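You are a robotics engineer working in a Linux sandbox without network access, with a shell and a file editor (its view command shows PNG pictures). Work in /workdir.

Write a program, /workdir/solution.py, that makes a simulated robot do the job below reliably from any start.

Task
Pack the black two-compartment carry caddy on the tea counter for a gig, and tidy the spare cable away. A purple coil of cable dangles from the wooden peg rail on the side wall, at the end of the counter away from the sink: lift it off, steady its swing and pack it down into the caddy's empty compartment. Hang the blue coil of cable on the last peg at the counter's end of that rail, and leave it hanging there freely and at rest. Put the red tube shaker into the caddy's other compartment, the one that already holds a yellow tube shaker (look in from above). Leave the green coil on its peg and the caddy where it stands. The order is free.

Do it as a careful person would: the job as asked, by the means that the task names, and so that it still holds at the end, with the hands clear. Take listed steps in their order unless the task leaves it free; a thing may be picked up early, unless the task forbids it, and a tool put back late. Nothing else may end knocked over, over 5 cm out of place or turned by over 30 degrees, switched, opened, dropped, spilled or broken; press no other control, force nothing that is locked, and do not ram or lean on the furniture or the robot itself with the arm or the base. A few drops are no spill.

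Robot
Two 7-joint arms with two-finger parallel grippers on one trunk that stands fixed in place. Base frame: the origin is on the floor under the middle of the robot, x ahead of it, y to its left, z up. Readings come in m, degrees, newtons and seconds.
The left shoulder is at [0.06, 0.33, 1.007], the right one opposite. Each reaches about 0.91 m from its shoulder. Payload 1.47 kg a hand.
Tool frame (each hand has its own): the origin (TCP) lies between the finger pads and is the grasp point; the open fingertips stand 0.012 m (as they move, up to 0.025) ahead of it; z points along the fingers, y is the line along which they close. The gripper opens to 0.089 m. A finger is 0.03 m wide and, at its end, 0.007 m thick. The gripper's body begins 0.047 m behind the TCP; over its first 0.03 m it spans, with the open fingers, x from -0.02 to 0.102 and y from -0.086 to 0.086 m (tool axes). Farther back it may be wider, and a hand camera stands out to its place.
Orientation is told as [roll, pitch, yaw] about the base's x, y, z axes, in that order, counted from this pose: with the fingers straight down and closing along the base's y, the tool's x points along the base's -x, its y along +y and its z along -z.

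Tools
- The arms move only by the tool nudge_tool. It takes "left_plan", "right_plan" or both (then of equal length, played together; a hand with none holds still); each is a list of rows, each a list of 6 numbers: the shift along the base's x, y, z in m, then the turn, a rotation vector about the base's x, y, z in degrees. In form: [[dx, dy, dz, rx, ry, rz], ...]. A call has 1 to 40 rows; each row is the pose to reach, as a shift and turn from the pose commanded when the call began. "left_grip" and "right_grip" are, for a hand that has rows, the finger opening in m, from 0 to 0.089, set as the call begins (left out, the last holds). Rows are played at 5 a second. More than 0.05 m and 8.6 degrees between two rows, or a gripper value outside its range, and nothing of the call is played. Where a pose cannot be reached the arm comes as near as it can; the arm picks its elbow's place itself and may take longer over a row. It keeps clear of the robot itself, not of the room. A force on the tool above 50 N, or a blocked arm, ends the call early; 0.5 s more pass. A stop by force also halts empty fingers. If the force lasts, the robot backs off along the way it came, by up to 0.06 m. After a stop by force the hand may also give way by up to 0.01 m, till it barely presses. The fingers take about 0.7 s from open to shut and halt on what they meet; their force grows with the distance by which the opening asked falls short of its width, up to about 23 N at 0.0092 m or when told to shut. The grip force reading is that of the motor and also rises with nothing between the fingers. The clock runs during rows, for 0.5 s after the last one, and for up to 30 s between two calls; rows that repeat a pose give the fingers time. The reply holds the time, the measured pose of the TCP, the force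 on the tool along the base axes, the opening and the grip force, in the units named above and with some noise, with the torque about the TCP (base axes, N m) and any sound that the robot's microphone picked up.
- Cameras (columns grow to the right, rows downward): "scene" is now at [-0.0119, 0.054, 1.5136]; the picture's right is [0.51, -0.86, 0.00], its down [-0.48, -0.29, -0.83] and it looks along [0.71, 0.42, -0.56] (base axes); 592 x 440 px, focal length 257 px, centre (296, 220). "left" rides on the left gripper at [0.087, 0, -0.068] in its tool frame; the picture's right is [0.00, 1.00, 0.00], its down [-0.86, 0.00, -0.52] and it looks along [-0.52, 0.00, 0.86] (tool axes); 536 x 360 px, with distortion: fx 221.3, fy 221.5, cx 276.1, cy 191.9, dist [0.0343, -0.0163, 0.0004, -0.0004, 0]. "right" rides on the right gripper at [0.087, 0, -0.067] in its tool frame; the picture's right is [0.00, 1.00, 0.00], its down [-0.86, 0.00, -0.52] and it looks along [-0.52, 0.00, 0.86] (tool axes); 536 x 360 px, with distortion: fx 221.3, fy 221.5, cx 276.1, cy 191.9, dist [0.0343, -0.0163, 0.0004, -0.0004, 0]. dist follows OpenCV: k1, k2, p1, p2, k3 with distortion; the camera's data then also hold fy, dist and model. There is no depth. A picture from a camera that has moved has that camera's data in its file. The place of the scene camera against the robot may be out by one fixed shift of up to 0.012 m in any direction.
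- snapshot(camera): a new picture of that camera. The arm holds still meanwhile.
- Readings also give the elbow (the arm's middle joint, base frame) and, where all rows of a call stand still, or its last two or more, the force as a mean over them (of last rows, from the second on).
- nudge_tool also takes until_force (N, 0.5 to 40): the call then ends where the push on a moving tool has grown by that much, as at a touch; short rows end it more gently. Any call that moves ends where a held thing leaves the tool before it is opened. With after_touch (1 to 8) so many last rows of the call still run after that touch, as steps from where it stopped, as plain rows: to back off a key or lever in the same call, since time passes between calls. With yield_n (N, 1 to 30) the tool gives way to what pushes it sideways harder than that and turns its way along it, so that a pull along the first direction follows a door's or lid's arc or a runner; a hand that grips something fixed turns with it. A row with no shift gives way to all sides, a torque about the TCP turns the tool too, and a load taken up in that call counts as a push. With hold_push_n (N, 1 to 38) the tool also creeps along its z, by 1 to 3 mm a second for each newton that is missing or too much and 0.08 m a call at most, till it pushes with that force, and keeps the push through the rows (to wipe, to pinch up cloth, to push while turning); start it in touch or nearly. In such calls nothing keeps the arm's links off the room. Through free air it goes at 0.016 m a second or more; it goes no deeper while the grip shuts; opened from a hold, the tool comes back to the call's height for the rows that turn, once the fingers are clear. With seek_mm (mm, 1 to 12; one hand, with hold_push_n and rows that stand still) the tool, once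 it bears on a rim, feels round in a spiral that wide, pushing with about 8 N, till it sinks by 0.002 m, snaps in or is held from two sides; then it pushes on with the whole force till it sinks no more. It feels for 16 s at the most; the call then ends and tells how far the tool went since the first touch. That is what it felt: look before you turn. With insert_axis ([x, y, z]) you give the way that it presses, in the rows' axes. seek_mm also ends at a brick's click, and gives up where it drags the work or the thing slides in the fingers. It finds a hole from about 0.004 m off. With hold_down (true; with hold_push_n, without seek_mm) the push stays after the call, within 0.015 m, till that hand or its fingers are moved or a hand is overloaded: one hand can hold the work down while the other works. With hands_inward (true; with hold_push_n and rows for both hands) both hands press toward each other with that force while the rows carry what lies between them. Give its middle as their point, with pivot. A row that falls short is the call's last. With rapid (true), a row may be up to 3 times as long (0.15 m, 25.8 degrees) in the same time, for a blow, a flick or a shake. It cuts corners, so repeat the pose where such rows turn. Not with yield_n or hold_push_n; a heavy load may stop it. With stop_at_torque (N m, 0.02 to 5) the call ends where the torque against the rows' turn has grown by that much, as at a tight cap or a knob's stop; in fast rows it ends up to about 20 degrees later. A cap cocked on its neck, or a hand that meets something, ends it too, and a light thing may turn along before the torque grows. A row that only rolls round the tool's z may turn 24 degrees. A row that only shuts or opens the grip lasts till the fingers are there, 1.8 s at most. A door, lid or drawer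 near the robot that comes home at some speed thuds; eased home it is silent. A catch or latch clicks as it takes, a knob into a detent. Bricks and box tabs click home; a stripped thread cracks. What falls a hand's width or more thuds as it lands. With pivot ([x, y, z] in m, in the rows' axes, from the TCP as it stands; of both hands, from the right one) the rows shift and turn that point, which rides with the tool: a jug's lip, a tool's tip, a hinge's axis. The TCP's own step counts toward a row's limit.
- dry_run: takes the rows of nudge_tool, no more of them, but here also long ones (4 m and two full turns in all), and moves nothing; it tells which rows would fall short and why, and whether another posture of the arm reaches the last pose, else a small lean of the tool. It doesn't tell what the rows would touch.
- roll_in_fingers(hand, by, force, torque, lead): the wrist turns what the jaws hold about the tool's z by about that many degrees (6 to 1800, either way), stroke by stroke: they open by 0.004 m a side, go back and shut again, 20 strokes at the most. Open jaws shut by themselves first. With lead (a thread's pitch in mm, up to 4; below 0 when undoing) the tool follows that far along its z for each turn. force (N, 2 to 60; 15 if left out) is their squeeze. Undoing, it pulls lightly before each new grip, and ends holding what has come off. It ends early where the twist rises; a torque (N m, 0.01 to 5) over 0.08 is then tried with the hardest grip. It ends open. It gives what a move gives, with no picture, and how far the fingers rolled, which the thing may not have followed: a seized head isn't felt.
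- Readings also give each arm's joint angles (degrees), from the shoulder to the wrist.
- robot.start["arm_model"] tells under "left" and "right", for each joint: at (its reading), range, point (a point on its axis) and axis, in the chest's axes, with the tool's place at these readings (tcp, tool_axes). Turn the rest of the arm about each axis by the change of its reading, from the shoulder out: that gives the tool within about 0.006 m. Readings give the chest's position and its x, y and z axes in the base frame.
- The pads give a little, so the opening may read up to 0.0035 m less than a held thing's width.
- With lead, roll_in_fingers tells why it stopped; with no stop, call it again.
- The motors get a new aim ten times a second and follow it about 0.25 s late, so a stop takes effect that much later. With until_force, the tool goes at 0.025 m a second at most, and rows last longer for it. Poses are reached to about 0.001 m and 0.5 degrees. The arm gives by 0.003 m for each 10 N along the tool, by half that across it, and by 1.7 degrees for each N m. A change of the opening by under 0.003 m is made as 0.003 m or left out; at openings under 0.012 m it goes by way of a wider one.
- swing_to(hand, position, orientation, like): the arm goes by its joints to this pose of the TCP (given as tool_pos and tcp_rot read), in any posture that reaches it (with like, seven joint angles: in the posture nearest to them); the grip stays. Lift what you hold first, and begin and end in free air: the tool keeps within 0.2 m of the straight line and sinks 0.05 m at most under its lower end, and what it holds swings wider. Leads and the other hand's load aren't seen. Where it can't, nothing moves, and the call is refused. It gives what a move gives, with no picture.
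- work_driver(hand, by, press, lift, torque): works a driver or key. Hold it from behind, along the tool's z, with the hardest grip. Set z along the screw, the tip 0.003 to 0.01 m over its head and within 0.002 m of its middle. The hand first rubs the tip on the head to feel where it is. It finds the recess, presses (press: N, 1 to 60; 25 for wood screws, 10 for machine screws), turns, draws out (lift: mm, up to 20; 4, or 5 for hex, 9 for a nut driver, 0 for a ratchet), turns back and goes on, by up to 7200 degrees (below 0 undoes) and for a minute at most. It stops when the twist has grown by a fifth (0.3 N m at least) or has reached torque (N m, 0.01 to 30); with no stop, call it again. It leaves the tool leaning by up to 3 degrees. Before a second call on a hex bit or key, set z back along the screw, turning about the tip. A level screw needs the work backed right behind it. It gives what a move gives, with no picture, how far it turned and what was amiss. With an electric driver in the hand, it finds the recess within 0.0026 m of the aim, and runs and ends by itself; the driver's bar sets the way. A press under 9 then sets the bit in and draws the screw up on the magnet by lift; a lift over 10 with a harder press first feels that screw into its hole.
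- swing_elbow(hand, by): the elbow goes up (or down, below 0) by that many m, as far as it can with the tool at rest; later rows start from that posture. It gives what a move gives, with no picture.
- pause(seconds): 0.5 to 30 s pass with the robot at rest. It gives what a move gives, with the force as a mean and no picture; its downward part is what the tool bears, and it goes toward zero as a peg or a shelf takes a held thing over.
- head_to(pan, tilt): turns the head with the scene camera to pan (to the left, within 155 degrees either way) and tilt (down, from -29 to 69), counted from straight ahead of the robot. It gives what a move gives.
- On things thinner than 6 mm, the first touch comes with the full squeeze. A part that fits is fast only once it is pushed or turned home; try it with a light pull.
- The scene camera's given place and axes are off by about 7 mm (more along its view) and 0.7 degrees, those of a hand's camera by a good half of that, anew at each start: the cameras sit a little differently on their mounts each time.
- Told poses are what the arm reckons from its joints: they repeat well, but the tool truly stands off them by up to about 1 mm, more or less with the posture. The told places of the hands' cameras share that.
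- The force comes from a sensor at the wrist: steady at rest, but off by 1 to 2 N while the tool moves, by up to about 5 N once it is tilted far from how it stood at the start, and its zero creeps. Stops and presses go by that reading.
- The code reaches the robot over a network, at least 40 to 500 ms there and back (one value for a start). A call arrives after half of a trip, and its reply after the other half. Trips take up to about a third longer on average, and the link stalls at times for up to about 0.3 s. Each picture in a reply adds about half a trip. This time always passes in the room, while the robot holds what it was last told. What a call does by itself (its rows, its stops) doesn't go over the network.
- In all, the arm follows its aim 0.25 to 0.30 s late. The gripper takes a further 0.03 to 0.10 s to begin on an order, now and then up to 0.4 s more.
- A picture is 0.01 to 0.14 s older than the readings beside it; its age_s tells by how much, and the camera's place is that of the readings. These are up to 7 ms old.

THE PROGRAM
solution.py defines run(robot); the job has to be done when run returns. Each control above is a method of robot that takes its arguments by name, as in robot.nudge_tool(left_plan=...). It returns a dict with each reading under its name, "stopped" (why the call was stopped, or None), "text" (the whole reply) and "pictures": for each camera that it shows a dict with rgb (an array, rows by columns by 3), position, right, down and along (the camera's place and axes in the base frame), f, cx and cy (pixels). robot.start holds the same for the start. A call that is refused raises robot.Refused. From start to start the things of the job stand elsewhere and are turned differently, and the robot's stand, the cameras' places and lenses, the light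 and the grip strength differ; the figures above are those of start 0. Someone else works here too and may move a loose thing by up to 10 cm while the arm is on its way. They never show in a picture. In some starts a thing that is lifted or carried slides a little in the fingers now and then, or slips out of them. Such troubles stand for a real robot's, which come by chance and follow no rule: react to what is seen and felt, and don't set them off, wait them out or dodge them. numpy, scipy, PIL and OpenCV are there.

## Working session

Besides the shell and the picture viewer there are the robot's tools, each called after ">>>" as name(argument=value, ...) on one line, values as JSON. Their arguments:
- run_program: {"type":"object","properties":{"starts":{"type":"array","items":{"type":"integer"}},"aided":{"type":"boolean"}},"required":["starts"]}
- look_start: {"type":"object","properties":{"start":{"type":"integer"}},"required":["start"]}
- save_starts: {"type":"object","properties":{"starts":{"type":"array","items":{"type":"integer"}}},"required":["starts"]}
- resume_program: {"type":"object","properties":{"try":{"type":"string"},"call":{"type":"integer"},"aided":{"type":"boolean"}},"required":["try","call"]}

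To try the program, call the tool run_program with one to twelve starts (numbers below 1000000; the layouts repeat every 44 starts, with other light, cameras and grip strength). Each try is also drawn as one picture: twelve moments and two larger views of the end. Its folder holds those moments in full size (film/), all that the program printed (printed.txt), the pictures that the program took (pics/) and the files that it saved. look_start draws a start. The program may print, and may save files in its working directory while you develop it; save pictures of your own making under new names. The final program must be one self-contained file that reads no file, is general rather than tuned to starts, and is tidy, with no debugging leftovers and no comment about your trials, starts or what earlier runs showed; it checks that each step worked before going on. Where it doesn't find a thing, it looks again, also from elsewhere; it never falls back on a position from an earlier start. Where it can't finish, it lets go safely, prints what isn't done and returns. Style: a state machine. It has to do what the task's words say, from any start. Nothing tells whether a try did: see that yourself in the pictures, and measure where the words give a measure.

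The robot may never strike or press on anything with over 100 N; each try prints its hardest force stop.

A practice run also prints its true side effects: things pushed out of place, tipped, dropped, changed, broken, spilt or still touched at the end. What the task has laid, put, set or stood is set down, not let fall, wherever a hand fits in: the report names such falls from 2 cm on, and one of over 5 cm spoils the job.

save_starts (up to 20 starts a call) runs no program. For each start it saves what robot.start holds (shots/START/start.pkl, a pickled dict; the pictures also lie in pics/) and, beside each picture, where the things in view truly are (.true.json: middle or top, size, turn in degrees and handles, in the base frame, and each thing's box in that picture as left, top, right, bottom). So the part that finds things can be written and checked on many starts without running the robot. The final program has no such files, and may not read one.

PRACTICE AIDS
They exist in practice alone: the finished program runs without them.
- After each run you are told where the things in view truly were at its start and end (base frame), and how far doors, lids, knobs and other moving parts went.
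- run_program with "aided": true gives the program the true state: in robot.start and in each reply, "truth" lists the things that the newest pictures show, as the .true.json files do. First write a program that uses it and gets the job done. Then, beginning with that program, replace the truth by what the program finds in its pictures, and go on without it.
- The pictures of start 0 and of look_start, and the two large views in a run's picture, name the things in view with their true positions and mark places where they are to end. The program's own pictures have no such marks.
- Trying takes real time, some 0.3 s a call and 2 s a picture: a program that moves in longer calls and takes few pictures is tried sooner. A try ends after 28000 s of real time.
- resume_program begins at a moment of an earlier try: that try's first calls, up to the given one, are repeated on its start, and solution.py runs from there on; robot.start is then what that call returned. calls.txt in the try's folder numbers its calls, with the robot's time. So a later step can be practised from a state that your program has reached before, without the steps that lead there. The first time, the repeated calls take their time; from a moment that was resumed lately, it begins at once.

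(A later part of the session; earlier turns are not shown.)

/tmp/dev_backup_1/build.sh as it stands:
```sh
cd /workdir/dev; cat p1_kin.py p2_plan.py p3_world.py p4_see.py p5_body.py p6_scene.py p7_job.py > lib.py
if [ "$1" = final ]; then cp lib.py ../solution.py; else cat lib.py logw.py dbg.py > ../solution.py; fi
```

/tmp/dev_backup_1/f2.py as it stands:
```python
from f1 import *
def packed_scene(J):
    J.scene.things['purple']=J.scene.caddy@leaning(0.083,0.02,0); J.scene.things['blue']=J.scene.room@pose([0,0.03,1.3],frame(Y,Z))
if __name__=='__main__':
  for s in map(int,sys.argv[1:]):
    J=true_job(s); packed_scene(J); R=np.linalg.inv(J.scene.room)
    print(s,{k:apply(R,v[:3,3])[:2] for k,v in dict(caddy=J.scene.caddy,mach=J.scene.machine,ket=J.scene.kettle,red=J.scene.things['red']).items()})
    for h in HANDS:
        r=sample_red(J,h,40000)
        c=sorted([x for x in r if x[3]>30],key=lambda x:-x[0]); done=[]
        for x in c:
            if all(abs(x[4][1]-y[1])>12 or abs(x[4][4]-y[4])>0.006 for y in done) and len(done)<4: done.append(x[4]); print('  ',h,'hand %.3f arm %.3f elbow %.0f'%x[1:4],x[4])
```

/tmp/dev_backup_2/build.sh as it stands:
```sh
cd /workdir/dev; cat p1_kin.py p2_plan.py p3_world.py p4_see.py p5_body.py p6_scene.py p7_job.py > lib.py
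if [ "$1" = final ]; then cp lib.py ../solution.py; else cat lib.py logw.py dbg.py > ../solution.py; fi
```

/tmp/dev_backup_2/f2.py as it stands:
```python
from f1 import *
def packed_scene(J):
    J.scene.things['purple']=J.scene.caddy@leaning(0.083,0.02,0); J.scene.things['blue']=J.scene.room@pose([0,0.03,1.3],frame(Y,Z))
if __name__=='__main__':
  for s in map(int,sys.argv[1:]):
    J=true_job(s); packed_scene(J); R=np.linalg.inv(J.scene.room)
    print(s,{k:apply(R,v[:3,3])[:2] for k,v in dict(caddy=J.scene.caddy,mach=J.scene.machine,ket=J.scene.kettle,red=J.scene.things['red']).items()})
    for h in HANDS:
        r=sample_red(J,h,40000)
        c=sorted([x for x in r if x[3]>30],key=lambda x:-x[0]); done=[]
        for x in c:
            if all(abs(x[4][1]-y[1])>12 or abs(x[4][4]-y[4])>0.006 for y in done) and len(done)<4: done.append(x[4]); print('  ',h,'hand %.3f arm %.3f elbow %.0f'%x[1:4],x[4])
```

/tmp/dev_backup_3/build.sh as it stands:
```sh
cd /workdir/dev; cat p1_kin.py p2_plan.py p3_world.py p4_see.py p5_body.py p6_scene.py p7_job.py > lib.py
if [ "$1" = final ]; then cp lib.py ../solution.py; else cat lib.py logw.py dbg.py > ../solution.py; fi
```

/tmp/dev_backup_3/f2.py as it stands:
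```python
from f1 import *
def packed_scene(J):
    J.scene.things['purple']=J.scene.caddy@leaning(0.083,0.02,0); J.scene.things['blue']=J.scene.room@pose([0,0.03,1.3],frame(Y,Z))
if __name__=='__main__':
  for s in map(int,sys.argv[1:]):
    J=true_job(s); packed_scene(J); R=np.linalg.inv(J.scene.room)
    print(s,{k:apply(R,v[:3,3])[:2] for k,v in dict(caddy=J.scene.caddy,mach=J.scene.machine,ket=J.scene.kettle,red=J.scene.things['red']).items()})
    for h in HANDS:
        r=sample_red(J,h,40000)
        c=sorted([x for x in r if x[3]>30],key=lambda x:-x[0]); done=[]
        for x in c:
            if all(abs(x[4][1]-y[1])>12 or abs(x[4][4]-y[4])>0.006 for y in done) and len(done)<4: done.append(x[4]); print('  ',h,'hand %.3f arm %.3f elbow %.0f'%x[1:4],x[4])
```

```bash
cd /workdir; cat dev/p3_world.py dev/p5_body.py
```

```text
# ------------------------------------------------------ shapes of the things

# The room's frame lies on the floor under the last peg: x towards the counter's back, y towards the side wall.
COUNTER_TOP, COUNTER_THICK, COUNTER_FRONT, COUNTER_Y = 0.91, 0.038, 0.108, (-1.9, 0.059)
SINK_X, SINK_Y = (0.198, 0.7), (-1.334, -0.8)
BACK_WALL, SIDE_WALL, TILES_TOP = 0.74, 0.074, 1.315
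RAIL_FACE, RAIL_X, RAIL_Z = 0.055, (-0.588, 0.128), (1.3, 1.425)
PEG_PITCH, PEG_RADIUS = 0.23, 0.01
PEG_ROOT, PEG_TIP = np.array([0, RAIL_FACE, 1.365]), np.array([0, -0.048, 1.383])
HUNG_HEIGHT = 1.3          # of the middle of a coil on a peg
SHELF_FRONT, SHELF_LOW = 0.55, 1.395

COILS = ("purple", "blue")
COIL_RADIUS, COIL_HALF_WIDTH, COIL_HALF_THICK = 0.086, 0.009, 0.011
COIL_WEIGHT = 2.3
COIL_MIDDLE = 0.083         # radius of the strands' middle line, without the plugs
SHAKER_RADIUS, SHAKER_HALF, SHAKER_CAP = 0.0235, 0.06, 0.003

# The caddy's frame lies on the counter under its middle: y along the divider, x towards the yellow shaker.
CADDY_RIM, CADDY_FOOT = np.array([0.13, 0.18]), np.array([0.114, 0.164])
CADDY_HEIGHT, CADDY_FLOOR, CADDY_CORNER = 0.118, 0.004, 0.03
DIVIDER_HEIGHT, DIVIDER_FLAT = 0.21, 0.11

# The coffee machine's frame lies on the counter under its middle, and the kettle's under its axis.
KETTLE_PROFILE = ((0.072, 0.025), (0.062, 0.195))
MACHINE_BLOCKS = np.array([[[-0.07, -0.068, 0], [0.165, 0.068, 0.132]], [[-0.151, -0.068, 0.132], [0.165, 0.068, 0.225]]])


def machine_boxes(machine):
    """Body, head, drip tray, spout and pod lever."""
    return ([box(machine, *corners, 0.012) for corners in MACHINE_BLOCKS]
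            + [box(machine, [-0.165, -0.062, 0], [0, 0.062, 0.045], 0.01), box(machine, [-0.135, -0.025, 0.1], [0, 0.025, 0.14]),
               box(machine, [-0.14, -0.07, 0.215], [0, 0.07, 0.245], 0.02)])


def kettle_boxes(kettle):
    """Base, lower and upper body, handle and spout, and the switch."""
    return ([box(kettle, [-r, -r, 0], [r, r, top], r) for r, top in ((0.09, 0.025), (0.079, 0.1), (0.072, 0.235))]
            + [box(kettle, [-0.016, -0.142, 0.03], [0.016, 0.09, 0.21]), box(kettle, [-0.11, -0.065, 0], [-0.06, -0.03, 0.048])])


def furniture(room, counter):
    """The walls, the shelves and what stands by the sink, the rail with the green coil; and the counter, if asked."""
    boxes = [box(room, [-2, SIDE_WALL, 0], [1, 0.3, 2.5]),
             box(room, [BACK_WALL, -2.5, 0], [1, 0.3, 2.5]),
             box(room, [COUNTER_FRONT - 0.02, COUNTER_Y[0], 0], [BACK_WALL, SIDE_WALL, COUNTER_TOP - 0.06]),
             box(room, [SHELF_FRONT, COUNTER_Y[0], SHELF_LOW - 0.02], [BACK_WALL, SIDE_WALL, 2.2]),
             box(room, [0.53, COUNTER_Y[0], COUNTER_TOP], [BACK_WALL, SIDE_WALL, COUNTER_TOP + 0.12]),
             box(room, [0.35, COUNTER_Y[0], COUNTER_TOP], [BACK_WALL, -0.9, COUNTER_TOP + 0.4]),
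             box(room, [0.28, SIDE_WALL - 0.025, 1.41], [0.55, SIDE_WALL, 1.8]),
             box(room, [RAIL_X[0], RAIL_FACE, RAIL_Z[0]], [RAIL_X[1], SIDE_WALL, RAIL_Z[1]]),
             box(room @ pose([-2 * PEG_PITCH, 0, 0]), [-0.105, 0.02, 1.19], [0.105, SIDE_WALL, 1.41])]
    for k, margin in enumerate((0, 0.006, 0.006)):
        place, radius = room @ pose(PEG_ROOT - k * PEG_PITCH * X, frame(PEG_TIP - PEG_ROOT, X)), PEG_RADIUS + margin
        boxes.append(box(place, [-radius, -radius, 0], [radius, radius, np.linalg.norm(PEG_TIP - PEG_ROOT) + margin], radius))
    return boxes + [box(room, [COUNTER_FRONT, COUNTER_Y[0], 0], [BACK_WALL, SIDE_WALL, COUNTER_TOP])] * counter


def trunk(chest):
    return [box(chest, [-0.18, -0.47, -0.33], [0.19, 0.47, -0.265]),
            box(chest, [-0.125, -0.035, -0.3], [-0.055, 0.035, 0.5], 0.035),
            box(chest, [-0.17, -0.1, 0.42], [0.03, 0.1, 0.6], 0.1)]


def caddy_boxes(caddy):
    boxes = [box(caddy, [-0.004, -CADDY_RIM[1], 0], [0.004, CADDY_RIM[1], CADDY_HEIGHT]),
             box(caddy, [-0.005, -DIVIDER_FLAT, 0], [0.005, DIVIDER_FLAT, DIVIDER_HEIGHT])]
    for s in (1, -1):
        for out, along, k in ((s * X, Y, 0), (s * Y, X, 1)):
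            rise = (CADDY_RIM[k] - CADDY_FOOT[k]) * out + CADDY_HEIGHT * Z
            wall = caddy @ pose((CADDY_FOOT[k] - 0.003) * out, frame(rise, along))
            half = CADDY_RIM[1 - k] - 0.008
            boxes.append(box(wall, [-half, -0.003, 0], [half, 0.003, np.linalg.norm(rise)]))
        slope = s * (DIVIDER_FLAT - CADDY_RIM[1]) * Y + (DIVIDER_HEIGHT - CADDY_HEIGHT) * Z
        edge = caddy @ pose(s * CADDY_RIM[1] * Y + CADDY_HEIGHT * Z, frame(slope, s * X))
        boxes.append(box(edge, [-0.005, -0.06, 0], [0.005, 0, np.linalg.norm(slope)]))
    return boxes


def shaker_boxes(shaker):
    size = np.array([SHAKER_RADIUS, SHAKER_RADIUS, SHAKER_HALF])
    return [box(shaker, -size, size, SHAKER_RADIUS)]


def thing_balls(name, place):
    if name in COILS:
        return np.column_stack([apply(place, turn(Z, np.arange(0, 360, 15)) @ (COIL_RADIUS * X)), np.full(24, 0.014)])
    return np.column_stack([apply(place, np.outer(np.linspace(-1, 1, 5) * (SHAKER_HALF - 0.018), Z)), np.full(5, SHAKER_RADIUS)])


def underside(name, place):
    """How high the lowest point of a thing is."""
    upright = abs(place[2, 2])
    tilted = np.sqrt(max(1 - upright ** 2, 0))
    return place[2, 3] - (COIL_RADIUS * tilted + COIL_HALF_THICK if name in COILS else SHAKER_HALF * upright + SHAKER_RADIUS * tilted)


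def leaning(foot, top, along):
    """A coil that stands in the caddy's empty compartment, its foot and its top so far from the divider."""
    up = np.array([foot - top, 0, np.sqrt((2 * COIL_RADIUS) ** 2 - (foot - top) ** 2)])
    return pose(np.array([-foot, along, CADDY_FLOOR + COIL_HALF_THICK]) + up / 2, frame(np.cross(Y, up), up))


# ------------------------------------------------------- grasps and landings

# A grasp is the tool's pose in the frame of a thing. Coils and shakers are round, so any spin about their z will do.
COIL_OPENING, SHAKER_OPENING = 0.052, 0.068
COIL_RELEASE, SHAKER_RELEASE = 0.044, 0.056
COIL_SEATED = 0.0238        # the widest pinch in which the strands lie flat between the pads
SPINS = np.arange(0.0, 360.0, 15.0)
FACES = (np.eye(4), pose(rotation=turn(X, 180)))


def coil_grasp(tilt, flip, lead):
    """One finger inside the coil and one outside; the tips pass its middle plane by lead."""
    z = turn(X, -tilt) @ Z
    corner = fingertip(0.024) * z[2] + 0.015 * abs(z[1])
    return pose(COIL_RADIUS * X + (lead - corner) * Z, frame(z, flip * np.cross(X, z)))


def shaker_grasp(tilt, flip, depth, short):
    """The fingers on both sides of the shaker, so far under its top, and so far short of its axis."""
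    z = turn(Y, -tilt) @ -Z
    return pose((SHAKER_HALF - depth) * Z - short * z, frame(z, flip * np.cross(Y, z)))


def spun(things, grasp, angles=SPINS):
    spins = np.array([pose(rotation=r) @ grasp for r in turn(Z, angles)])
    return (np.reshape(things, (-1, 1, 4, 4)) @ spins).reshape(-1, 4, 4)


def moved(tools, by=(0, 0, 0), back=0.0):
    out = tools.copy()
    out[:, :3, 3] += np.asarray(by) - back * tools[:, :3, 2]
    return out


def tightness(gap, least, wanted=0.02):
    """What a free distance costs: nothing from wanted on, and endlessly much under the least."""
    return np.where(gap > least, 2.5 * (1 - np.clip(gap / wanted, 0, 1)) ** 2, np.inf)


def unhooking(planner, room, coil, grasp):
    """Ways to take a hanging coil: in along the fingers, up off the peg, and out past its tip."""
    tools, out = spun(coil, grasp), -room[:3, 1]
    clear = (apply(room, PEG_TIP) - coil[:3, 3]) @ out + 0.05
    ways = np.stack([moved(tools, back=0.09), tools, moved(tools, 0.03 * Z + 0.012 * out),
                     moved(tools, 0.055 * Z + clear * out)], axis=1)
    gap = planner.gaps(ways, hand_balls(COIL_OPENING, tips=False))
    tips = planner.gaps(ways[:, :2], hand_balls(COIL_OPENING))
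    height = (tools[:, 2, 3] - coil[2, 3]) / COIL_RADIUS
    costs = tightness(gap, 0.006) + tightness(tips, 0, 0.012) + 0.5 * np.maximum(-height - 0.3, 0)
    return Choices([(ways, np.where(height < 0.8, costs, np.inf))], 1)


def lifting(planner, name, thing, grasp):
    """Ways to take a thing up from where it stands or lies; the counter's top isn't among the obstacles.

    A hand that comes at a slant to a lying shaker stays a little higher, so that its lower finger clears the counter.
    """
    coil = name in COILS
    tools = spun([thing @ face for face in FACES], grasp, SPINS if coil else np.arange(0, 360, 7.5))
    tools, extra = planner.scatter(tools, 0, (0.006, 0.004, 0.005, 0, 7, 0), 0 if coil else 20)
    hand, load = hand_balls(COIL_OPENING if coil else SHAKER_OPENING), thing_balls(name, np.linalg.inv(grasp))
    sunk = np.maximum(COUNTER_TOP - 0.001 - (carried(tools, hand)[:, :, 2] - hand[:, 3]).min(axis=1), 0)
    spare = 0.001 if coil else 0.012 - np.linalg.norm(grasp[:2, 3])
    use = (sunk < spare) & (tools[:, 2, 2] < 0.2)
    tools, extra = moved(tools[use], np.outer(sunk[use], Z)), (extra + 60 * sunk)[use]
    level, along, parts = tools[:, :3, 2] * [1, 1, 0], planner.obstacles.gap_along, []
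    for start, end in ((moved(tools, 0.015 * Z, back=0.08), moved(tools, 0.07 * Z - 0.03 * level)),
                       (moved(tools, 0.06 * Z, back=0.04), moved(tools, 0.07 * Z - 0.03 * level)),
                       (moved(tools, 0.1 * Z), moved(tools, 0.14 * Z - 0.03 * level)),
                       (moved(tools, 0.012 * Z, back=0.1), moved(tools, 0.025 * Z, back=0.1))):
        ways = np.stack([start, moved(tools, back=0.035), tools, moved(tools, 0.015 * Z), end], axis=1)
        gap = planner.gaps(ways, hand)
        ways, costs, gap = ways[gap > 0], extra[gap > 0] + 0.05 * len(parts), gap[gap > 0]
        gap = np.minimum(gap, along(ways[:, :1], hand) - HAND_ROOM + 0.002)
        free = along(ways[:, 3:], load) - np.minimum(along(ways[:, 2:3], load), 0.015)
        parts.append((ways, costs + tightness(gap, 0.003, 0.025) + tightness(free + 0.02, 0.012)))
    return Choices(parts, 2, 60)


def hanging(planner, room, grasp):
    """Ways to hang a held coil: over the peg's tip, down onto the peg, and back along the fingers."""
    seat = PEG_ROOT + 0.33 * (PEG_TIP - PEG_ROOT)
    coil = room @ pose([*seat[:2], HUNG_HEIGHT], frame(Y, Z))
    tools, out = spun(coil, grasp), -room[:3, 1]
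    ways = np.stack([moved(tools, 0.055 * Z + 0.12 * out), moved(tools, 0.03 * Z), tools, moved(tools, back=0.09)], axis=1)
    height = (tools[:, 2, 3] - coil[2, 3]) / COIL_RADIUS
    costs = tightness(planner.gaps(ways, hand_balls(COIL_OPENING)), 0.006) + 0.5 * np.maximum(-height, 0)
    return Choices([(ways, np.where(height < 0.8, costs, np.inf))], 2)


def packing(planner, caddy, grasp):
    """Ways to stand a held coil in the empty compartment, best leaning towards the divider as it will rest.

    The place a little above the floor is for where the hand doesn't fit in any deeper.
    """
    leans = ((0.083, 0.04, 0, 0), (0.078, 0.055, 0, 0.2), (0.04, 0.075, 0, 0.8), (0.034, 0.115, 0, 1),
             (0.05, 0.133, 0, 1.2), (0.06, 0.142, 0.012, 1.8))
    coils, costs = zip(*[(caddy @ shifted(leaning(foot, top, along), short * Z) @ face, cost + 4 * abs(along))
                         for foot, top, short, cost in leans for along in (0, 0.022, -0.022, 0.044, -0.044) for face in FACES])
    coils, costs = planner.scatter(np.array(coils), costs, (0.003, 0.012, 0.01, 12, 6, 7.5), 15)
    ring = thing_balls("purple", np.eye(4))
    fits = planner.obstacles.gap(carried(coils, ring), ring[:, 3]) > -0.004
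    tools, costs = spun(coils[fits], grasp), np.repeat(costs[fits], len(SPINS))
    low = 1 - (tools - tools @ np.linalg.inv(grasp))[:, 2, 3] / COIL_RADIUS
    tools, costs = tools[low < 0.88], (costs + 0.5 * low)[low < 0.88]
    ways = np.stack([moved(tools, 0.15 * Z), moved(tools, 0.03 * Z), tools, moved(tools, back=0.04), moved(tools, back=0.085)], axis=1)
    return Choices([(ways, costs + tightness(planner.gaps(ways, hand_balls(COIL_RELEASE)), 0.005))], 2)


def stowing(planner, places, costs, grasp):
    """Ways to stand a held shaker at one of the places in the caddy.

    An upright hand doesn't reach far when it is high, so the shaker may come in leaning towards the shoulder.
    """
    hand, load = hand_balls(SHAKER_RELEASE), thing_balls("red", np.linalg.inv(grasp))
    places, costs = planner.scatter(places, costs, (0.01, 0.01, 0, 9, 9, 7.5), 5)
    tools, costs = spun(places, grasp), np.repeat(costs, len(SPINS))
    low = np.stack([moved(tools, 0.03 * Z), tools], axis=1)
    gap = planner.gaps(low, hand)
    gap[gap > 0] = np.minimum(gap[gap > 0], planner.gaps(low[gap > 0, :1], load) + 0.005)
    first = Choices([(np.arange(len(tools)), costs + tightness(gap, 0.004))], most=40 + 80 * planner.thorough).ways
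    tools, costs, parts = tools[first], costs[first], []
    middles = (tools @ np.linalg.inv(grasp))[:, :3, 3]
    axes = np.cross(Z, unit((planner.arm.shoulder - middles) * [1, 1, 0]))
    for lean, swing in ((0, 0), (12, 0), (22, 0), (18, 40), (18, -40)):
        above = []
        for rise, share in ((COUNTER_TOP + CADDY_HEIGHT + SHAKER_HALF + 0.028 - middles[:, 2], 1), (np.full(len(tools), 0.08), 0.4)):
            tilt = Rotation.from_rotvec(share * lean * axes @ turn(Z, swing), degrees=True).as_matrix().reshape(-1, 3, 3)
            above.append(np.array([pose(middle + up * Z, r) @ pose(-middle) @ tool
                                   for middle, up, r, tool in zip(middles, rise, tilt, tools)]).reshape(-1, 4, 4))
        way_in = [*above, moved(tools, 0.03 * Z)]
        ways = np.stack([*way_in, tools, *way_in[::-1]], axis=1)
        gap = np.minimum(planner.gaps(ways[:, :4], hand), planner.gaps(ways[:, :3], load) + 0.005)
        parts.append((ways, costs + 0.008 * lean + tightness(gap, 0.004)))
    return Choices(parts, 3)


def setting(planner, name, places, costs, grasp):
    """Ways to set a held thing down at one of the places on the counter."""
    hand = hand_balls(COIL_RELEASE if name in COILS else SHAKER_RELEASE)
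    tools, costs = spun([place @ face for place in places for face in FACES], grasp), np.repeat(costs, len(FACES) * len(SPINS))
    clear = (carried(tools, hand)[:, :, 2] - hand[:, 3]).min(axis=1) > COUNTER_TOP - 0.006
    ways = np.stack([moved(tools, 0.07 * Z), moved(tools, 0.025 * Z), tools, moved(tools, 0.055 * Z, back=0.03)], axis=1)
    use = clear & (tools[:, 2, 2] < 0.2)
    return Choices([(ways[use], costs[use] + tightness(planner.gaps(ways[use], hand), 0.005))], 2)


def vantages(planner, camera, target, towards, across, distance):
    """Poses from which a hand's camera sees the target from about the given direction and distance."""
    random, count = np.random.default_rng(3), 400
    directions = unit(unit(towards) + random.normal(0, 0.25, (count, 3)))
    distances = distance * random.uniform(0.85, 1.2, count)
    rolls = random.choice([0, 180], count) + random.normal(0, 25, count)
    tools = np.array([pose(target + d * far, frame(-d, across) @ turn(Z, roll) @ turn(X, -10)) @ np.linalg.inv(camera)
                      for d, far, roll in zip(directions, distances, rolls)])[:, None]
    costs = 8 * (1 - directions @ unit(towards)) + np.abs(distances / distance - 1) + np.sin(np.radians(rolls)) ** 2
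    return Choices([(tools, costs + tightness(planner.gaps(tools, hand_balls(MAX_OPENING)), 0.03, 0.05))])


def parkings(planner, zone):
    """Poses for an idle hand: near its own shoulder, in free air, and far from where the work is."""
    random, count = np.random.default_rng(4), 300
    places = planner.arm.shoulder + random.uniform([0.1, -0.25, 0.05], [0.4, 0.25, 0.35], (count, 3))
    spins = Rotation.from_rotvec(random.normal(0, [15, 25, 30], (count, 3)), degrees=True).as_matrix()
    tools = np.array([pose(place, spin @ TOOL_DOWN) for place, spin in zip(places, spins)])[:, None]
    hand = hand_balls(MAX_OPENING)
    away = zone.gap(carried(tools[:, 0], hand), hand[:, 3], 0.2)
    return Choices([(tools, tightness(planner.gaps(tools, hand), 0.03, 0.05) + tightness(away, -1, 0.2))])


# ------------------------------------------------------------------ moving

HANDS = ("left", "right")


class Stuck(Exception):
    """A step didn't work; the text tells what was seen or felt."""


class Body:
    """The robot's latest readings, and its simple moves."""

    def __init__(self, robot):
        self.robot, self.readings = robot, robot.start
        self.chest = pose(robot.start["chest position"], np.array(robot.start["chest axes"]).T)
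        self.arms = {hand: Arm(hand, robot.start["arm_model"][hand], self.chest) for hand in HANDS}
        self.gains = {camera: white_balance(picture["rgb"]) for camera, picture in robot.start["pictures"].items()}
        self.cameras = {}
        for hand in HANDS:
            picture = robot.start["pictures"][hand]
            camera = pose(picture["position"], np.array([picture["right"], picture["down"], picture["along"]]).T)
            self.cameras[hand] = np.linalg.inv(self.tool(hand)) @ camera

    def call(self, control, **arguments):
        try:
            self.readings = getattr(self.robot, control)(**arguments)
        except self.robot.Refused as refusal:
            raise Stuck(f"{control} was refused: {refusal}")
        stopped = self.readings["stopped"]
        for hand in HANDS:
            if "blocked" in (stopped or "") and hand in stopped:
                self.arms[hand].bumps.append(self.joints(hand))
        return stopped

    def tool(self, hand):
        rotation = Rotation.from_euler("xyz", self.readings[hand + "_tcp_rot"], degrees=True).as_matrix()
        return pose(self.readings[hand + "_tool_pos"], rotation @ TOOL_DOWN)

    def joints(self, hand):
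        return np.array(self.readings[hand + "_joint angles"], float)

    def opening(self, hand):
        return float(np.clip(self.readings[hand + "_opening"], 0, MAX_OPENING))

    def force(self, hand):
        return np.array(self.readings[hand + "_ft_force"], float)

    def balls(self, hand, arm_margin, hand_margin):
        arm, shape = self.arms[hand], hand_balls(self.opening(hand))
        centres = np.concatenate([arm_centres(arm, arm.links(self.joints(hand)))[0], apply(self.tool(hand), shape[:, :3])])
        return np.column_stack([centres, np.concatenate([ARM_BALLS[:, 4] + arm_margin, shape[:, 3] + hand_margin])])

    def view(self, camera, picture=None):
        picture = picture or self.robot.snapshot(camera=camera)["pictures"][camera]
        return View(camera, picture, self.gains[camera], np.concatenate([self.balls(hand, 0.012, 0.004) for hand in HANDS]))

    def face(self, point):
        """Turns the head to a point."""
        x, y, z = point - np.array(self.robot.start["pictures"]["scene"]["position"]) * Z
        self.call("head_to", pan=float(np.clip(np.degrees(np.arctan2(y, x)), -150, 150)),
                  tilt=float(np.clip(np.degrees(np.arctan2(-z, np.hypot(x, y))), -25, 65)))

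    def move(self, hand, target, step=0.025, **options):
        """A straight move that starts and ends softly; gives why it was stopped, if it was."""
        shift, spin = difference(self.tool(hand), target)
        length = max(np.linalg.norm(shift) / step, np.linalg.norm(spin) / min(200 * step, 5.5))
        if length > 36:
            halfway = between(self.tool(hand), target, np.linalg.norm(shift) / 1.5 + 1e-6, np.linalg.norm(spin) / 1.5 + 1e-6)[0]
            return self.move(hand, halfway, step, **options) or self.move(hand, target, step, **options)
        count = int(np.ceil(length)) + 2
        speeds = np.minimum(np.minimum(np.arange(count), np.arange(count)[::-1]) + 1, 3)
        rows = np.outer(np.cumsum(speeds) / speeds.sum(), np.concatenate([shift, spin]))
        return self.call("nudge_tool", **{hand + "_plan": rows.tolist()}, **options)

    def grip(self, hand, opening):
        self.call("nudge_tool", **{hand + "_plan": [[0.0] * 6] * 4, hand + "_grip": float(opening)})

    def travel(self, hand, choices, obstacles, load=()):
        """Takes the hand to the start of one of the ways; gives that way up to where the fingers work, and the rest."""
        shape = np.concatenate([hand_balls(self.opening(hand)), np.reshape(load, (-1, 4))])
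        planner, escapes = Planner(self.arms[hand], obstacles, shape), 0
        if not np.isfinite(planner.price(choices, 500)):
            raise Stuck(f"the {hand} arm can't work there")
        for _ in range(8):
            steps, which = planner.route(self.joints(hand), choices) or (None, None)
            if steps is None:
                out, escapes = planner.escape(self.joints(hand)), escapes + 1
                if out is None or escapes > 2 or self.move(hand, out, until_force=10):
                    raise Stuck(f"the {hand} arm has no free way there")
                continue
            while steps:
                step = steps.pop(0)
                if isinstance(step, float):
                    stopped = self.call("swing_elbow", hand=hand, by=step + 0.003 * float(np.sign(step)))
                else:
                    stopped = self.move(hand, step)
                if stopped:
                    raise Stuck(stopped)
                if not planner.holds(self.joints(hand), steps, choices.ways[which]):
                    break
            else:
                return np.split(choices.ways[which], [choices.work + 1])
        raise Stuck(f"the {hand} arm doesn't take the postures that were planned")
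```

```bash
cd /workdir; cat dev/p6_scene.py dev/f4.py dev/logw.py dev/dbg.py
```

```text
# ---------------------------------------------------- what is known of the room

LEVEL = (0.012, 0.012, 0, 0, 0, 0)


def alike(a, b):
    """Whether two poses of a round thing are nearly the same."""
    return np.linalg.norm(a[:3, 3] - b[:3, 3]) < 0.03 and abs(a[:3, 2] @ b[:3, 2]) > 0.95


class Scene:
    """Where the room and the things in it were last seen; None stands for not found."""

    def __init__(self, room):
        self.room = room
        self.caddy = self.machine = self.kettle = self.yellow = None
        self.caddy_by_head = None   # where the head's camera, with its own error, sees the caddy
        self.things = {"purple": None, "blue": None, "red": None}
        self.shapes = {name: coil_shape(name) for name in COILS}
        self.shapes.update(red=shaker_shape("red", True), yellow=shaker_shape("yellow", False), machine=machine_shape(),
                           kettle=kettle_shape(), caddy=caddy_shape(0.012), rough_caddy=caddy_shape(0.03))

    def prepare(self, views):
        machine = [] if self.machine is None else [box(self.machine, *corners) for corners in MACHINE_BLOCKS]
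        caddy = [] if self.caddy is None else caddy_boxes(self.caddy) + [box(self.caddy, [*-CADDY_FOOT, -0.001], [*CADDY_FOOT, 0])]
        for view in views:
            view.set_scene(self.room, machine, caddy)
        return views

    def on_counter(self, step, x=(0.13, 0.66), y=(-0.8, 0.05), turns=(0,), own=np.eye(4)):
        """Poses all over a part of the counter's top."""
        return np.array([self.room @ pose([*spot, COUNTER_TOP], turn(Z, degrees)) @ own
                         for spot in grid((*x, step), (*y, step)) for degrees in turns])

    def find_fixtures(self, views):
        """Finds the coffee machine, the kettle, the caddy and the yellow shaker in it."""
        self.prepare(views)
        for name in ("machine", "kettle"):
            found = search(views, self.shapes[name], self.on_counter(0.025, x=(0.4, 0.66)), LEVEL)
            if found.fit > 0.1 and found.shown > 0.2:
                setattr(self, name, found.pose)
        self.find_caddy(views)

    def find_caddy(self, views):
        guesses = self.on_counter(0.04, x=(0.16, 0.6), y=(-0.85, -0.05), turns=range(0, 180, 15))
        found = search(views, self.shapes["rough_caddy"], guesses, (0.02, 0.02, 0, 0, 0, 6), 3)
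        for spread in ((0.008, 0.008, 0, 0, 0, 4), (0.005, 0.005, 0, 0, 0, 1.5)):
            found = refine(views, self.shapes["caddy"], found.pose, spread)
        self.caddy = self.yellow = self.caddy_by_head = None
        if found.fit < 0.4 or found.shown < 0.5:
            return
        self.caddy = found.pose
        self.prepare(views)
        guesses = np.array([self.caddy @ pose([x, y, CADDY_FLOOR + SHAKER_HALF])
                            for x, y in grid((-0.09, 0.091, 0.015), (-0.135, 0.136, 0.015)) if abs(x) > 0.025])
        found = search(views, self.shapes["yellow"], guesses, (0.008, 0.008, 0, 0, 0, 0))
        across = apply(np.linalg.inv(self.caddy), found.pose[:3, 3])[0]
        if found.fit > 0.1 and 0.02 < abs(across) < CADDY_RIM[0]:
            self.yellow = found.pose
            self.caddy = self.caddy @ pose(rotation=turn(Z, 0 if across > 0 else 180))

    def follow_caddy(self, view):
        """Moves the caddy along if the head's view shows it elsewhere than the last one did."""
        before = self.caddy_by_head
        if self.yellow is None:
            return
        found = refine(self.prepare([view]), self.shapes["rough_caddy"], self.caddy if before is None else before, (0.05, 0.05, 0, 0, 0, 8))
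        if found.fit < 0.45 or found.shown < 0.7:
            return
        if before is not None:
            shift, spin = difference(before, found.pose)
            print("   caddy", np.round(1000 * shift), np.round(spin[2]), round(found.fit, 2), round(found.shown, 2))
            if np.linalg.norm(shift) < 0.02 and np.linalg.norm(spin) < 6:
                return
            self.caddy, self.yellow = (found.pose @ np.linalg.inv(before) @ place for place in (self.caddy, self.yellow))
        self.caddy_by_head = found.pose

    def rests(self, name):
        """The ways in which a thing can rest: for each, guesses at its pose and how far they may be off."""
        if name == "red":
            lying = pose(SHAKER_RADIUS * Z, frame(X, Z))
            return [(self.on_counter(0.02, own=pose(SHAKER_HALF * Z)), LEVEL),
                    (self.on_counter(0.03, turns=range(0, 360, 30), own=lying), (0, 0.015, 0.015, 12, 0, 0))]
        hung = np.array([self.room @ pose([0, y, HUNG_HEIGHT], frame(Y, Z)) for y in (0.04, 0.015, -0.01, -0.035)])
        rests = [(self.on_counter(0.02, own=pose(COIL_HALF_THICK * Z, frame(-Z, X))), LEVEL), (hung, (0.005, 0.008, 0.01, 1, 1, 0))]
        if self.caddy is not None:
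            packed = [self.caddy @ pose(rotation=turn(Z, degrees)) @ leaning(foot, top, along) for degrees in (0, 180)
                      for foot, top in ((0.085, 0.02), (0.06, 0.02), (0.025, 0.15)) for along in (-0.06, -0.03, 0, 0.03, 0.06)]
            rests.append((np.array(packed), (0.004, 0.012, 0.012, 4, 4, 0)))
        return rests

    def locate(self, name, views):
        """The best sighting of a loose thing, or None."""
        shape = self.shapes[name]
        found = [search(views, shape, guesses, spread) for guesses, spread in self.rests(name)]
        best = max(found, key=lambda sighting: sighting.score * (1 if sighting is found[0] else 0.8))
        balls, walls = thing_balls(name, best.pose), Obstacles([] if self.caddy is None else caddy_boxes(self.caddy))
        return best if best.fit > 0.1 and best.shown > 0.25 and walls.gap(balls[None, :, :3], balls[:, 3])[0] > -0.018 else None

    def update(self, views, names, focus=None):
        """Takes over where the views show these things; forgets those that are plainly gone from their place.

        A small difference counts only for the thing that the views are aimed at.
        """
        self.prepare(views)
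        for name in names:
            found, old = self.locate(name, views), self.things[name]
            was = None if old is None else Sighting(views, self.shapes[name], old)
            if found and (was is None or (was.shown > 0.25 and was.fit < -0.15)
                          or (found.shown > 0.5 and (name == focus if alike(old, found.pose) else was.fit < 0.5 * found.fit))):
                self.things[name] = found.pose
            elif was and was.shown > 0.5 and was.fit < -0.15:
                self.things[name] = None

    def hangs(self, name):
        """Whether a coil hangs on the last peg."""
        if name not in COILS or self.things[name] is None:
            return False
        place = np.linalg.inv(self.room) @ self.things[name]
        x, y, z = place[:3, 3]
        return abs(x) < 0.045 and PEG_TIP[1] < y < SIDE_WALL and abs(z - HUNG_HEIGHT) < 0.035 and abs(place[2, 2]) < 0.3

    def is_done(self, name):
        if name == "blue":
            return self.hangs(name)
        if self.things[name] is None or self.yellow is None:
            return False
        x, y, z = (np.linalg.inv(self.caddy) @ self.things[name])[:3, 3]
        across = x if name == "red" else -x
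        return 0.01 < across < CADDY_RIM[0] and abs(y) < CADDY_RIM[1] and z < (0.085 if name == "red" else 0.115)

    def obstacles(self, others, without=None, counter=True):
        """All that is to be kept clear of; where something hasn't been found, all of its part of the counter."""
        boxes, balls = furniture(self.room, counter) + others.boxes, [others.balls]
        if self.caddy is None:
            boxes.append(box(self.room, [0.06, -0.85, 0.9], [BACK_WALL, SIDE_WALL, 1.15]))
        else:
            boxes += caddy_boxes(self.caddy)
        if self.machine is None or self.kettle is None:
            boxes.append(box(self.room, [0.44, -0.85, 0.9], [BACK_WALL, SIDE_WALL, 1.16]))
        for place, make in ((self.machine, machine_boxes), (self.kettle, kettle_boxes), (self.yellow, shaker_boxes)):
            boxes += [] if place is None else make(place)
        for name, place in self.things.items():
            if name != without and place is not None:
                if name in COILS:
                    balls.append(thing_balls(name, place))
                else:
                    boxes += shaker_boxes(place)
        if without != "purple" and self.things["purple"] is None:
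            boxes.append(box(self.room, [-0.105, 0.02, 1.19], [0.105, SIDE_WALL, 1.41]))
        return Obstacles(boxes, np.concatenate(balls), others.leeway)

    def free_places(self, name, obstacles, origin, shoulder):
        """Where on the bare counter a thing from origin can be set down in easy reach, and what each place costs."""
        own = pose(COIL_HALF_THICK * Z, frame(-Z, X)) if name in COILS else pose(SHAKER_HALF * Z)
        edge = COIL_RADIUS + 0.005 if name in COILS else 0.07
        places = self.on_counter(0.025, x=(COUNTER_FRONT + edge, 0.45), y=(SINK_Y[1] + edge, COUNTER_Y[1] - edge), own=own)
        balls, middles = thing_balls(name, np.eye(4)), places[:, :3, 3]
        costs = (tightness(obstacles.gap(carried(places, balls), balls[:, 3]), 0.008, 0.08) + 2 * np.linalg.norm(middles - origin, axis=1)
                 + 12 * np.maximum(np.abs(np.linalg.norm(middles - shoulder, axis=1) - 0.48) - 0.12, 0))
        best = [i for i in peaks(middles, -costs, 8, 0.04) if np.isfinite(costs[i])]
        return places[best], costs[best] - costs.min(where=np.isfinite(costs), initial=9)

    def shaker_places(self):
        """Where the red shaker can stand in the yellow one's compartment, and what each place costs.

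        The places a little above the floor are for where the hand doesn't fit in any deeper.
        """
        spots = np.array([[x, y, z] for x in (0.055, 0.065, 0.073, 0.08) for y in np.linspace(-0.126, 0.126, 13) for z in (0, 0.014, 0.028, 0.04)])
        places = np.array([self.caddy @ pose(spot + (CADDY_FLOOR + SHAKER_HALF) * Z) for spot in spots])
        apart = np.linalg.norm(places[:, :2, 3] - self.yellow[:2, 3], axis=1)
        costs = (15 * np.abs(spots[:, 0] - 0.062) + 0.15 * (np.abs(spots[:, 1]) > 0.11) + 90 * spots[:, 2]
                 + tightness(apart - 0.05, 0.02, 0.1))
        return places[np.isfinite(costs)], costs[np.isfinite(costs)]
from f2 import *
import builtins
# offline plan of the red (or all) on true scenes
def plan(J,name):
    out=[]; lib.print=lambda *a: out.append(' '.join(map(str,a)).strip()[:40]); J.name=name; J.employ=lambda h:setattr(J,'hand',h); t=time.time(); st=J.plan()
    g=J.grasp
    return '%s | %s | %.0fs'%('; '.join(out),'' if st.__name__!='approach' else 'aside %s tilt %.0f d %.3f s %.3f'%(J.aside,np.degrees(np.arccos(abs(g[2,2]))),0.06-g[2,3],np.hypot(*g[:2,3])) ,time.time()-t)
if __name__=='__main__':
  for s in map(int,sys.argv[2:]):
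    J=true_job(s)
    if J is None: print(s,'no caddy'); continue
    for name in sys.argv[1].split(','):
        if name=='blue': J.scene.things['purple']=J.scene.caddy@leaning(0.083,0.02,0)
        if name=='red': packed_scene(J)
        print(s,plan(J,name),flush=True)


class Logger:
    def __init__(s, robot):
        s.r = robot; s.start = robot.start; s.Refused = robot.Refused; s.log = []
    def __getattr__(s, n):
        def f(**k):
            r = getattr(s.r, n)(**k); s.log.append((n, k, r)); return r
        return f
    def save(s):
        import pickle; pickle.dump((s.start, s.log), open('log.pkl', 'wb'))


_run = run
def run(robot):
    import time, traceback, builtins, copy, pickle, resource, faulthandler
    global print
    trace = open('trace.txt', 'w')
    def print(*a):
        s = ' '.join(str(x) for x in a); trace.write(s + '\n'); trace.flush()
        if not s.startswith((' ', '[')): shown.append(s[:110])
    shown = []; faulthandler.enable(trace)
    robot = Logger(robot); job = Job(robot); states = []
    def wrap_state(n):
        f = getattr(job, n)
        def g():
            states.append((n, len(robot.log), job.name, job.hand, job.grasp, job.scene and {k: copy.copy(getattr(job.scene, k)) for k in ('room','caddy','machine','kettle','yellow','things')}, (job.way_in, job.way_out), job.aside))
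            print('[%s t=%.0f call %d]' % (n, job.body.readings['t'], len(robot.log)) + ' cpu %.0f mem %d' % (time.process_time(), resource.getrusage(0).ru_maxrss / 1024) * (n in ('carry', 'finish', 'choose')))
            if n == 'carry': pickle.dump((robot.start, robot.log, states), open('log.pkl', 'wb'))
            return f()
        g.__name__ = n; setattr(job, n, g)
    for n in STATES: wrap_state(n)
    try: job.run()
    except BaseException: print('  ' + traceback.format_exc()); print('CRASH')
    lean = [l for n, k, r in robot.log for l in r.get('text', '').split('\n') if 'leant' in l]
    if lean: shown.insert(0, 'LEANT x%d %s' % (len(lean), lean[0]))
    builtins.print(' | '.join(shown[:3] + ['..%d..' % len(shown)] * (len(shown) > 4) + shown[3:][-1:]))
    pickle.dump((robot.start, robot.log, states), open('log.pkl', 'wb'))
STATES = [n for n in ('orient','survey','search','choose','plan','approach','take','steady','carry','lower','release','recover','inspect','give_up','finish','drag') if hasattr(Job, n)]
```

```bash
cd /workdir/dev; sh build.sh; (timeout 560 /usr/bin/time -v python f4.py purple,blue,red 12 4 5 > /tmp/f4a.txt 2>&1 &) ; timeout 560 python f4.py purple,blue,red 14 28 17 31 > /tmp/f4b.txt 2>&1; cat /tmp/f4a.txt | head -20; cat /tmp/f4b.txt
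```

```text
timeout: failed to run command ‘/usr/bin/time’: No such file or directory
14 plan purple left 0.76 0 | aside None tilt 30 d 0.068 s 0.086 | 8s
14 plan blue left 0.0 0 | aside None tilt 0 d 0.074 s 0.086 | 1s
14 plan red None inf 0; detour 1.72 1.52 left left | aside left tilt 55 d 0.035 s 0.000 | 35s
28 plan purple right 0.76 0 | aside None tilt 30 d 0.068 s 0.086 | 16s
28 plan blue right 0.0 0 | aside None tilt 0 d 0.074 s 0.086 | 2s
28 plan red right 1.38 0 | aside None tilt 30 d 0.018 s 0.000 | 12s
17 plan purple left 0.8 0 | aside None tilt 30 d 0.068 s 0.086 | 5s
17 plan blue left 0.0 0 | aside None tilt 0 d 0.074 s 0.086 | 1s
17 plan red right 0.68 0 | aside None tilt 30 d 0.018 s 0.000 | 17s
31 plan purple right 0.93 0 | aside None tilt 45 d 0.068 s 0.086 | 20s
31 plan blue right 0.0 0 | aside None tilt 0 d 0.074 s 0.086 | 2s
31 plan red right 0.09 0 | aside None tilt 10 d 0.018 s 0.000 | 7s
```

```bash
cd /workdir/dev; (timeout 560 python f4.py purple,blue,red 12 33 34 35 36 37 > /tmp/f4a.txt 2>&1 &) ; timeout 560 python f4.py purple,blue,red 4 5 38 39 42 43 > /tmp/f4b.txt 2>&1; sleep 20; cat /tmp/f4a.txt; cat /tmp/f4b.txt
```

```text
12 plan purple left 0.76 0 | aside None tilt 30 d 0.068 s 0.086 | 7s
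12 plan blue left 0.0 0 | aside None tilt 0 d 0.074 s 0.086 | 1s
12 plan red None inf 0; detour 1.72 5.22 right left | aside left tilt 55 d 0.002 s 0.008 | 22s
33 no caddy
34 no caddy
35 plan purple left 0.76 0 | aside None tilt 30 d 0.068 s 0.086 | 7s
35 plan blue left 0.0 0 | aside None tilt 0 d 0.074 s 0.086 | 2s
35 plan red left 0.92 0 | aside None tilt 0 d 0.018 s 0.000 | 30s
36 plan purple right 0.76 0 | aside None tilt 30 d 0.068 s 0.086 | 16s
36 plan blue right 0.04 0 | aside None tilt 15 d 0.077 s 0.086 | 2s
36 plan red right 0.41 0 | aside None tilt 30 d 0.018 s 0.000 | 9s
37 plan purple right 0.76 0 | aside None tilt 30 d 0.068 s 0.086 | 16s
37 plan blue right 0.05 0 | aside None tilt 15 d 0.077 s 0.086 | 2s
4 plan purple right 0.76 0 | aside None tilt 30 d 0.068 s 0.086 | 16s
4 plan blue right 0.0 0 | aside None tilt 0 d 0.074 s 0.086 | 2s
4 plan red None inf 0; detour 0.09 1.83 right right | aside right tilt 75 d 0.017 s 0.010 | 25s
5 plan purple left 3.92 0 | aside None tilt 45 d 0.068 s 0.086 | 8s
5 plan blue left 0.0 0 | aside None tilt 0 d 0.074 s 0.086 | 1s
5 plan red left 0.99 0 | aside None tilt 45 d 0.018 s 0.000 | 5s
38 no caddy
39 plan purple right 0.76 0 | aside None tilt 30 d 0.068 s 0.086 | 16s
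39 plan blue right 0.0 0 | aside None tilt 0 d 0.074 s 0.086 | 2s
39 plan red right 0.69 0 | aside None tilt 45 d 0.018 s 0.000 | 5s
42 no caddy
43 plan purple right 0.76 0 | aside None tilt 30 d 0.068 s 0.086 | 16s
43 plan blue right 0.0 0 | aside None tilt 0 d 0.074 s 0.086 | 2s
43 plan red right 0.63 0 | aside None tilt 45 d 0.018 s 0.000 | 5s
```

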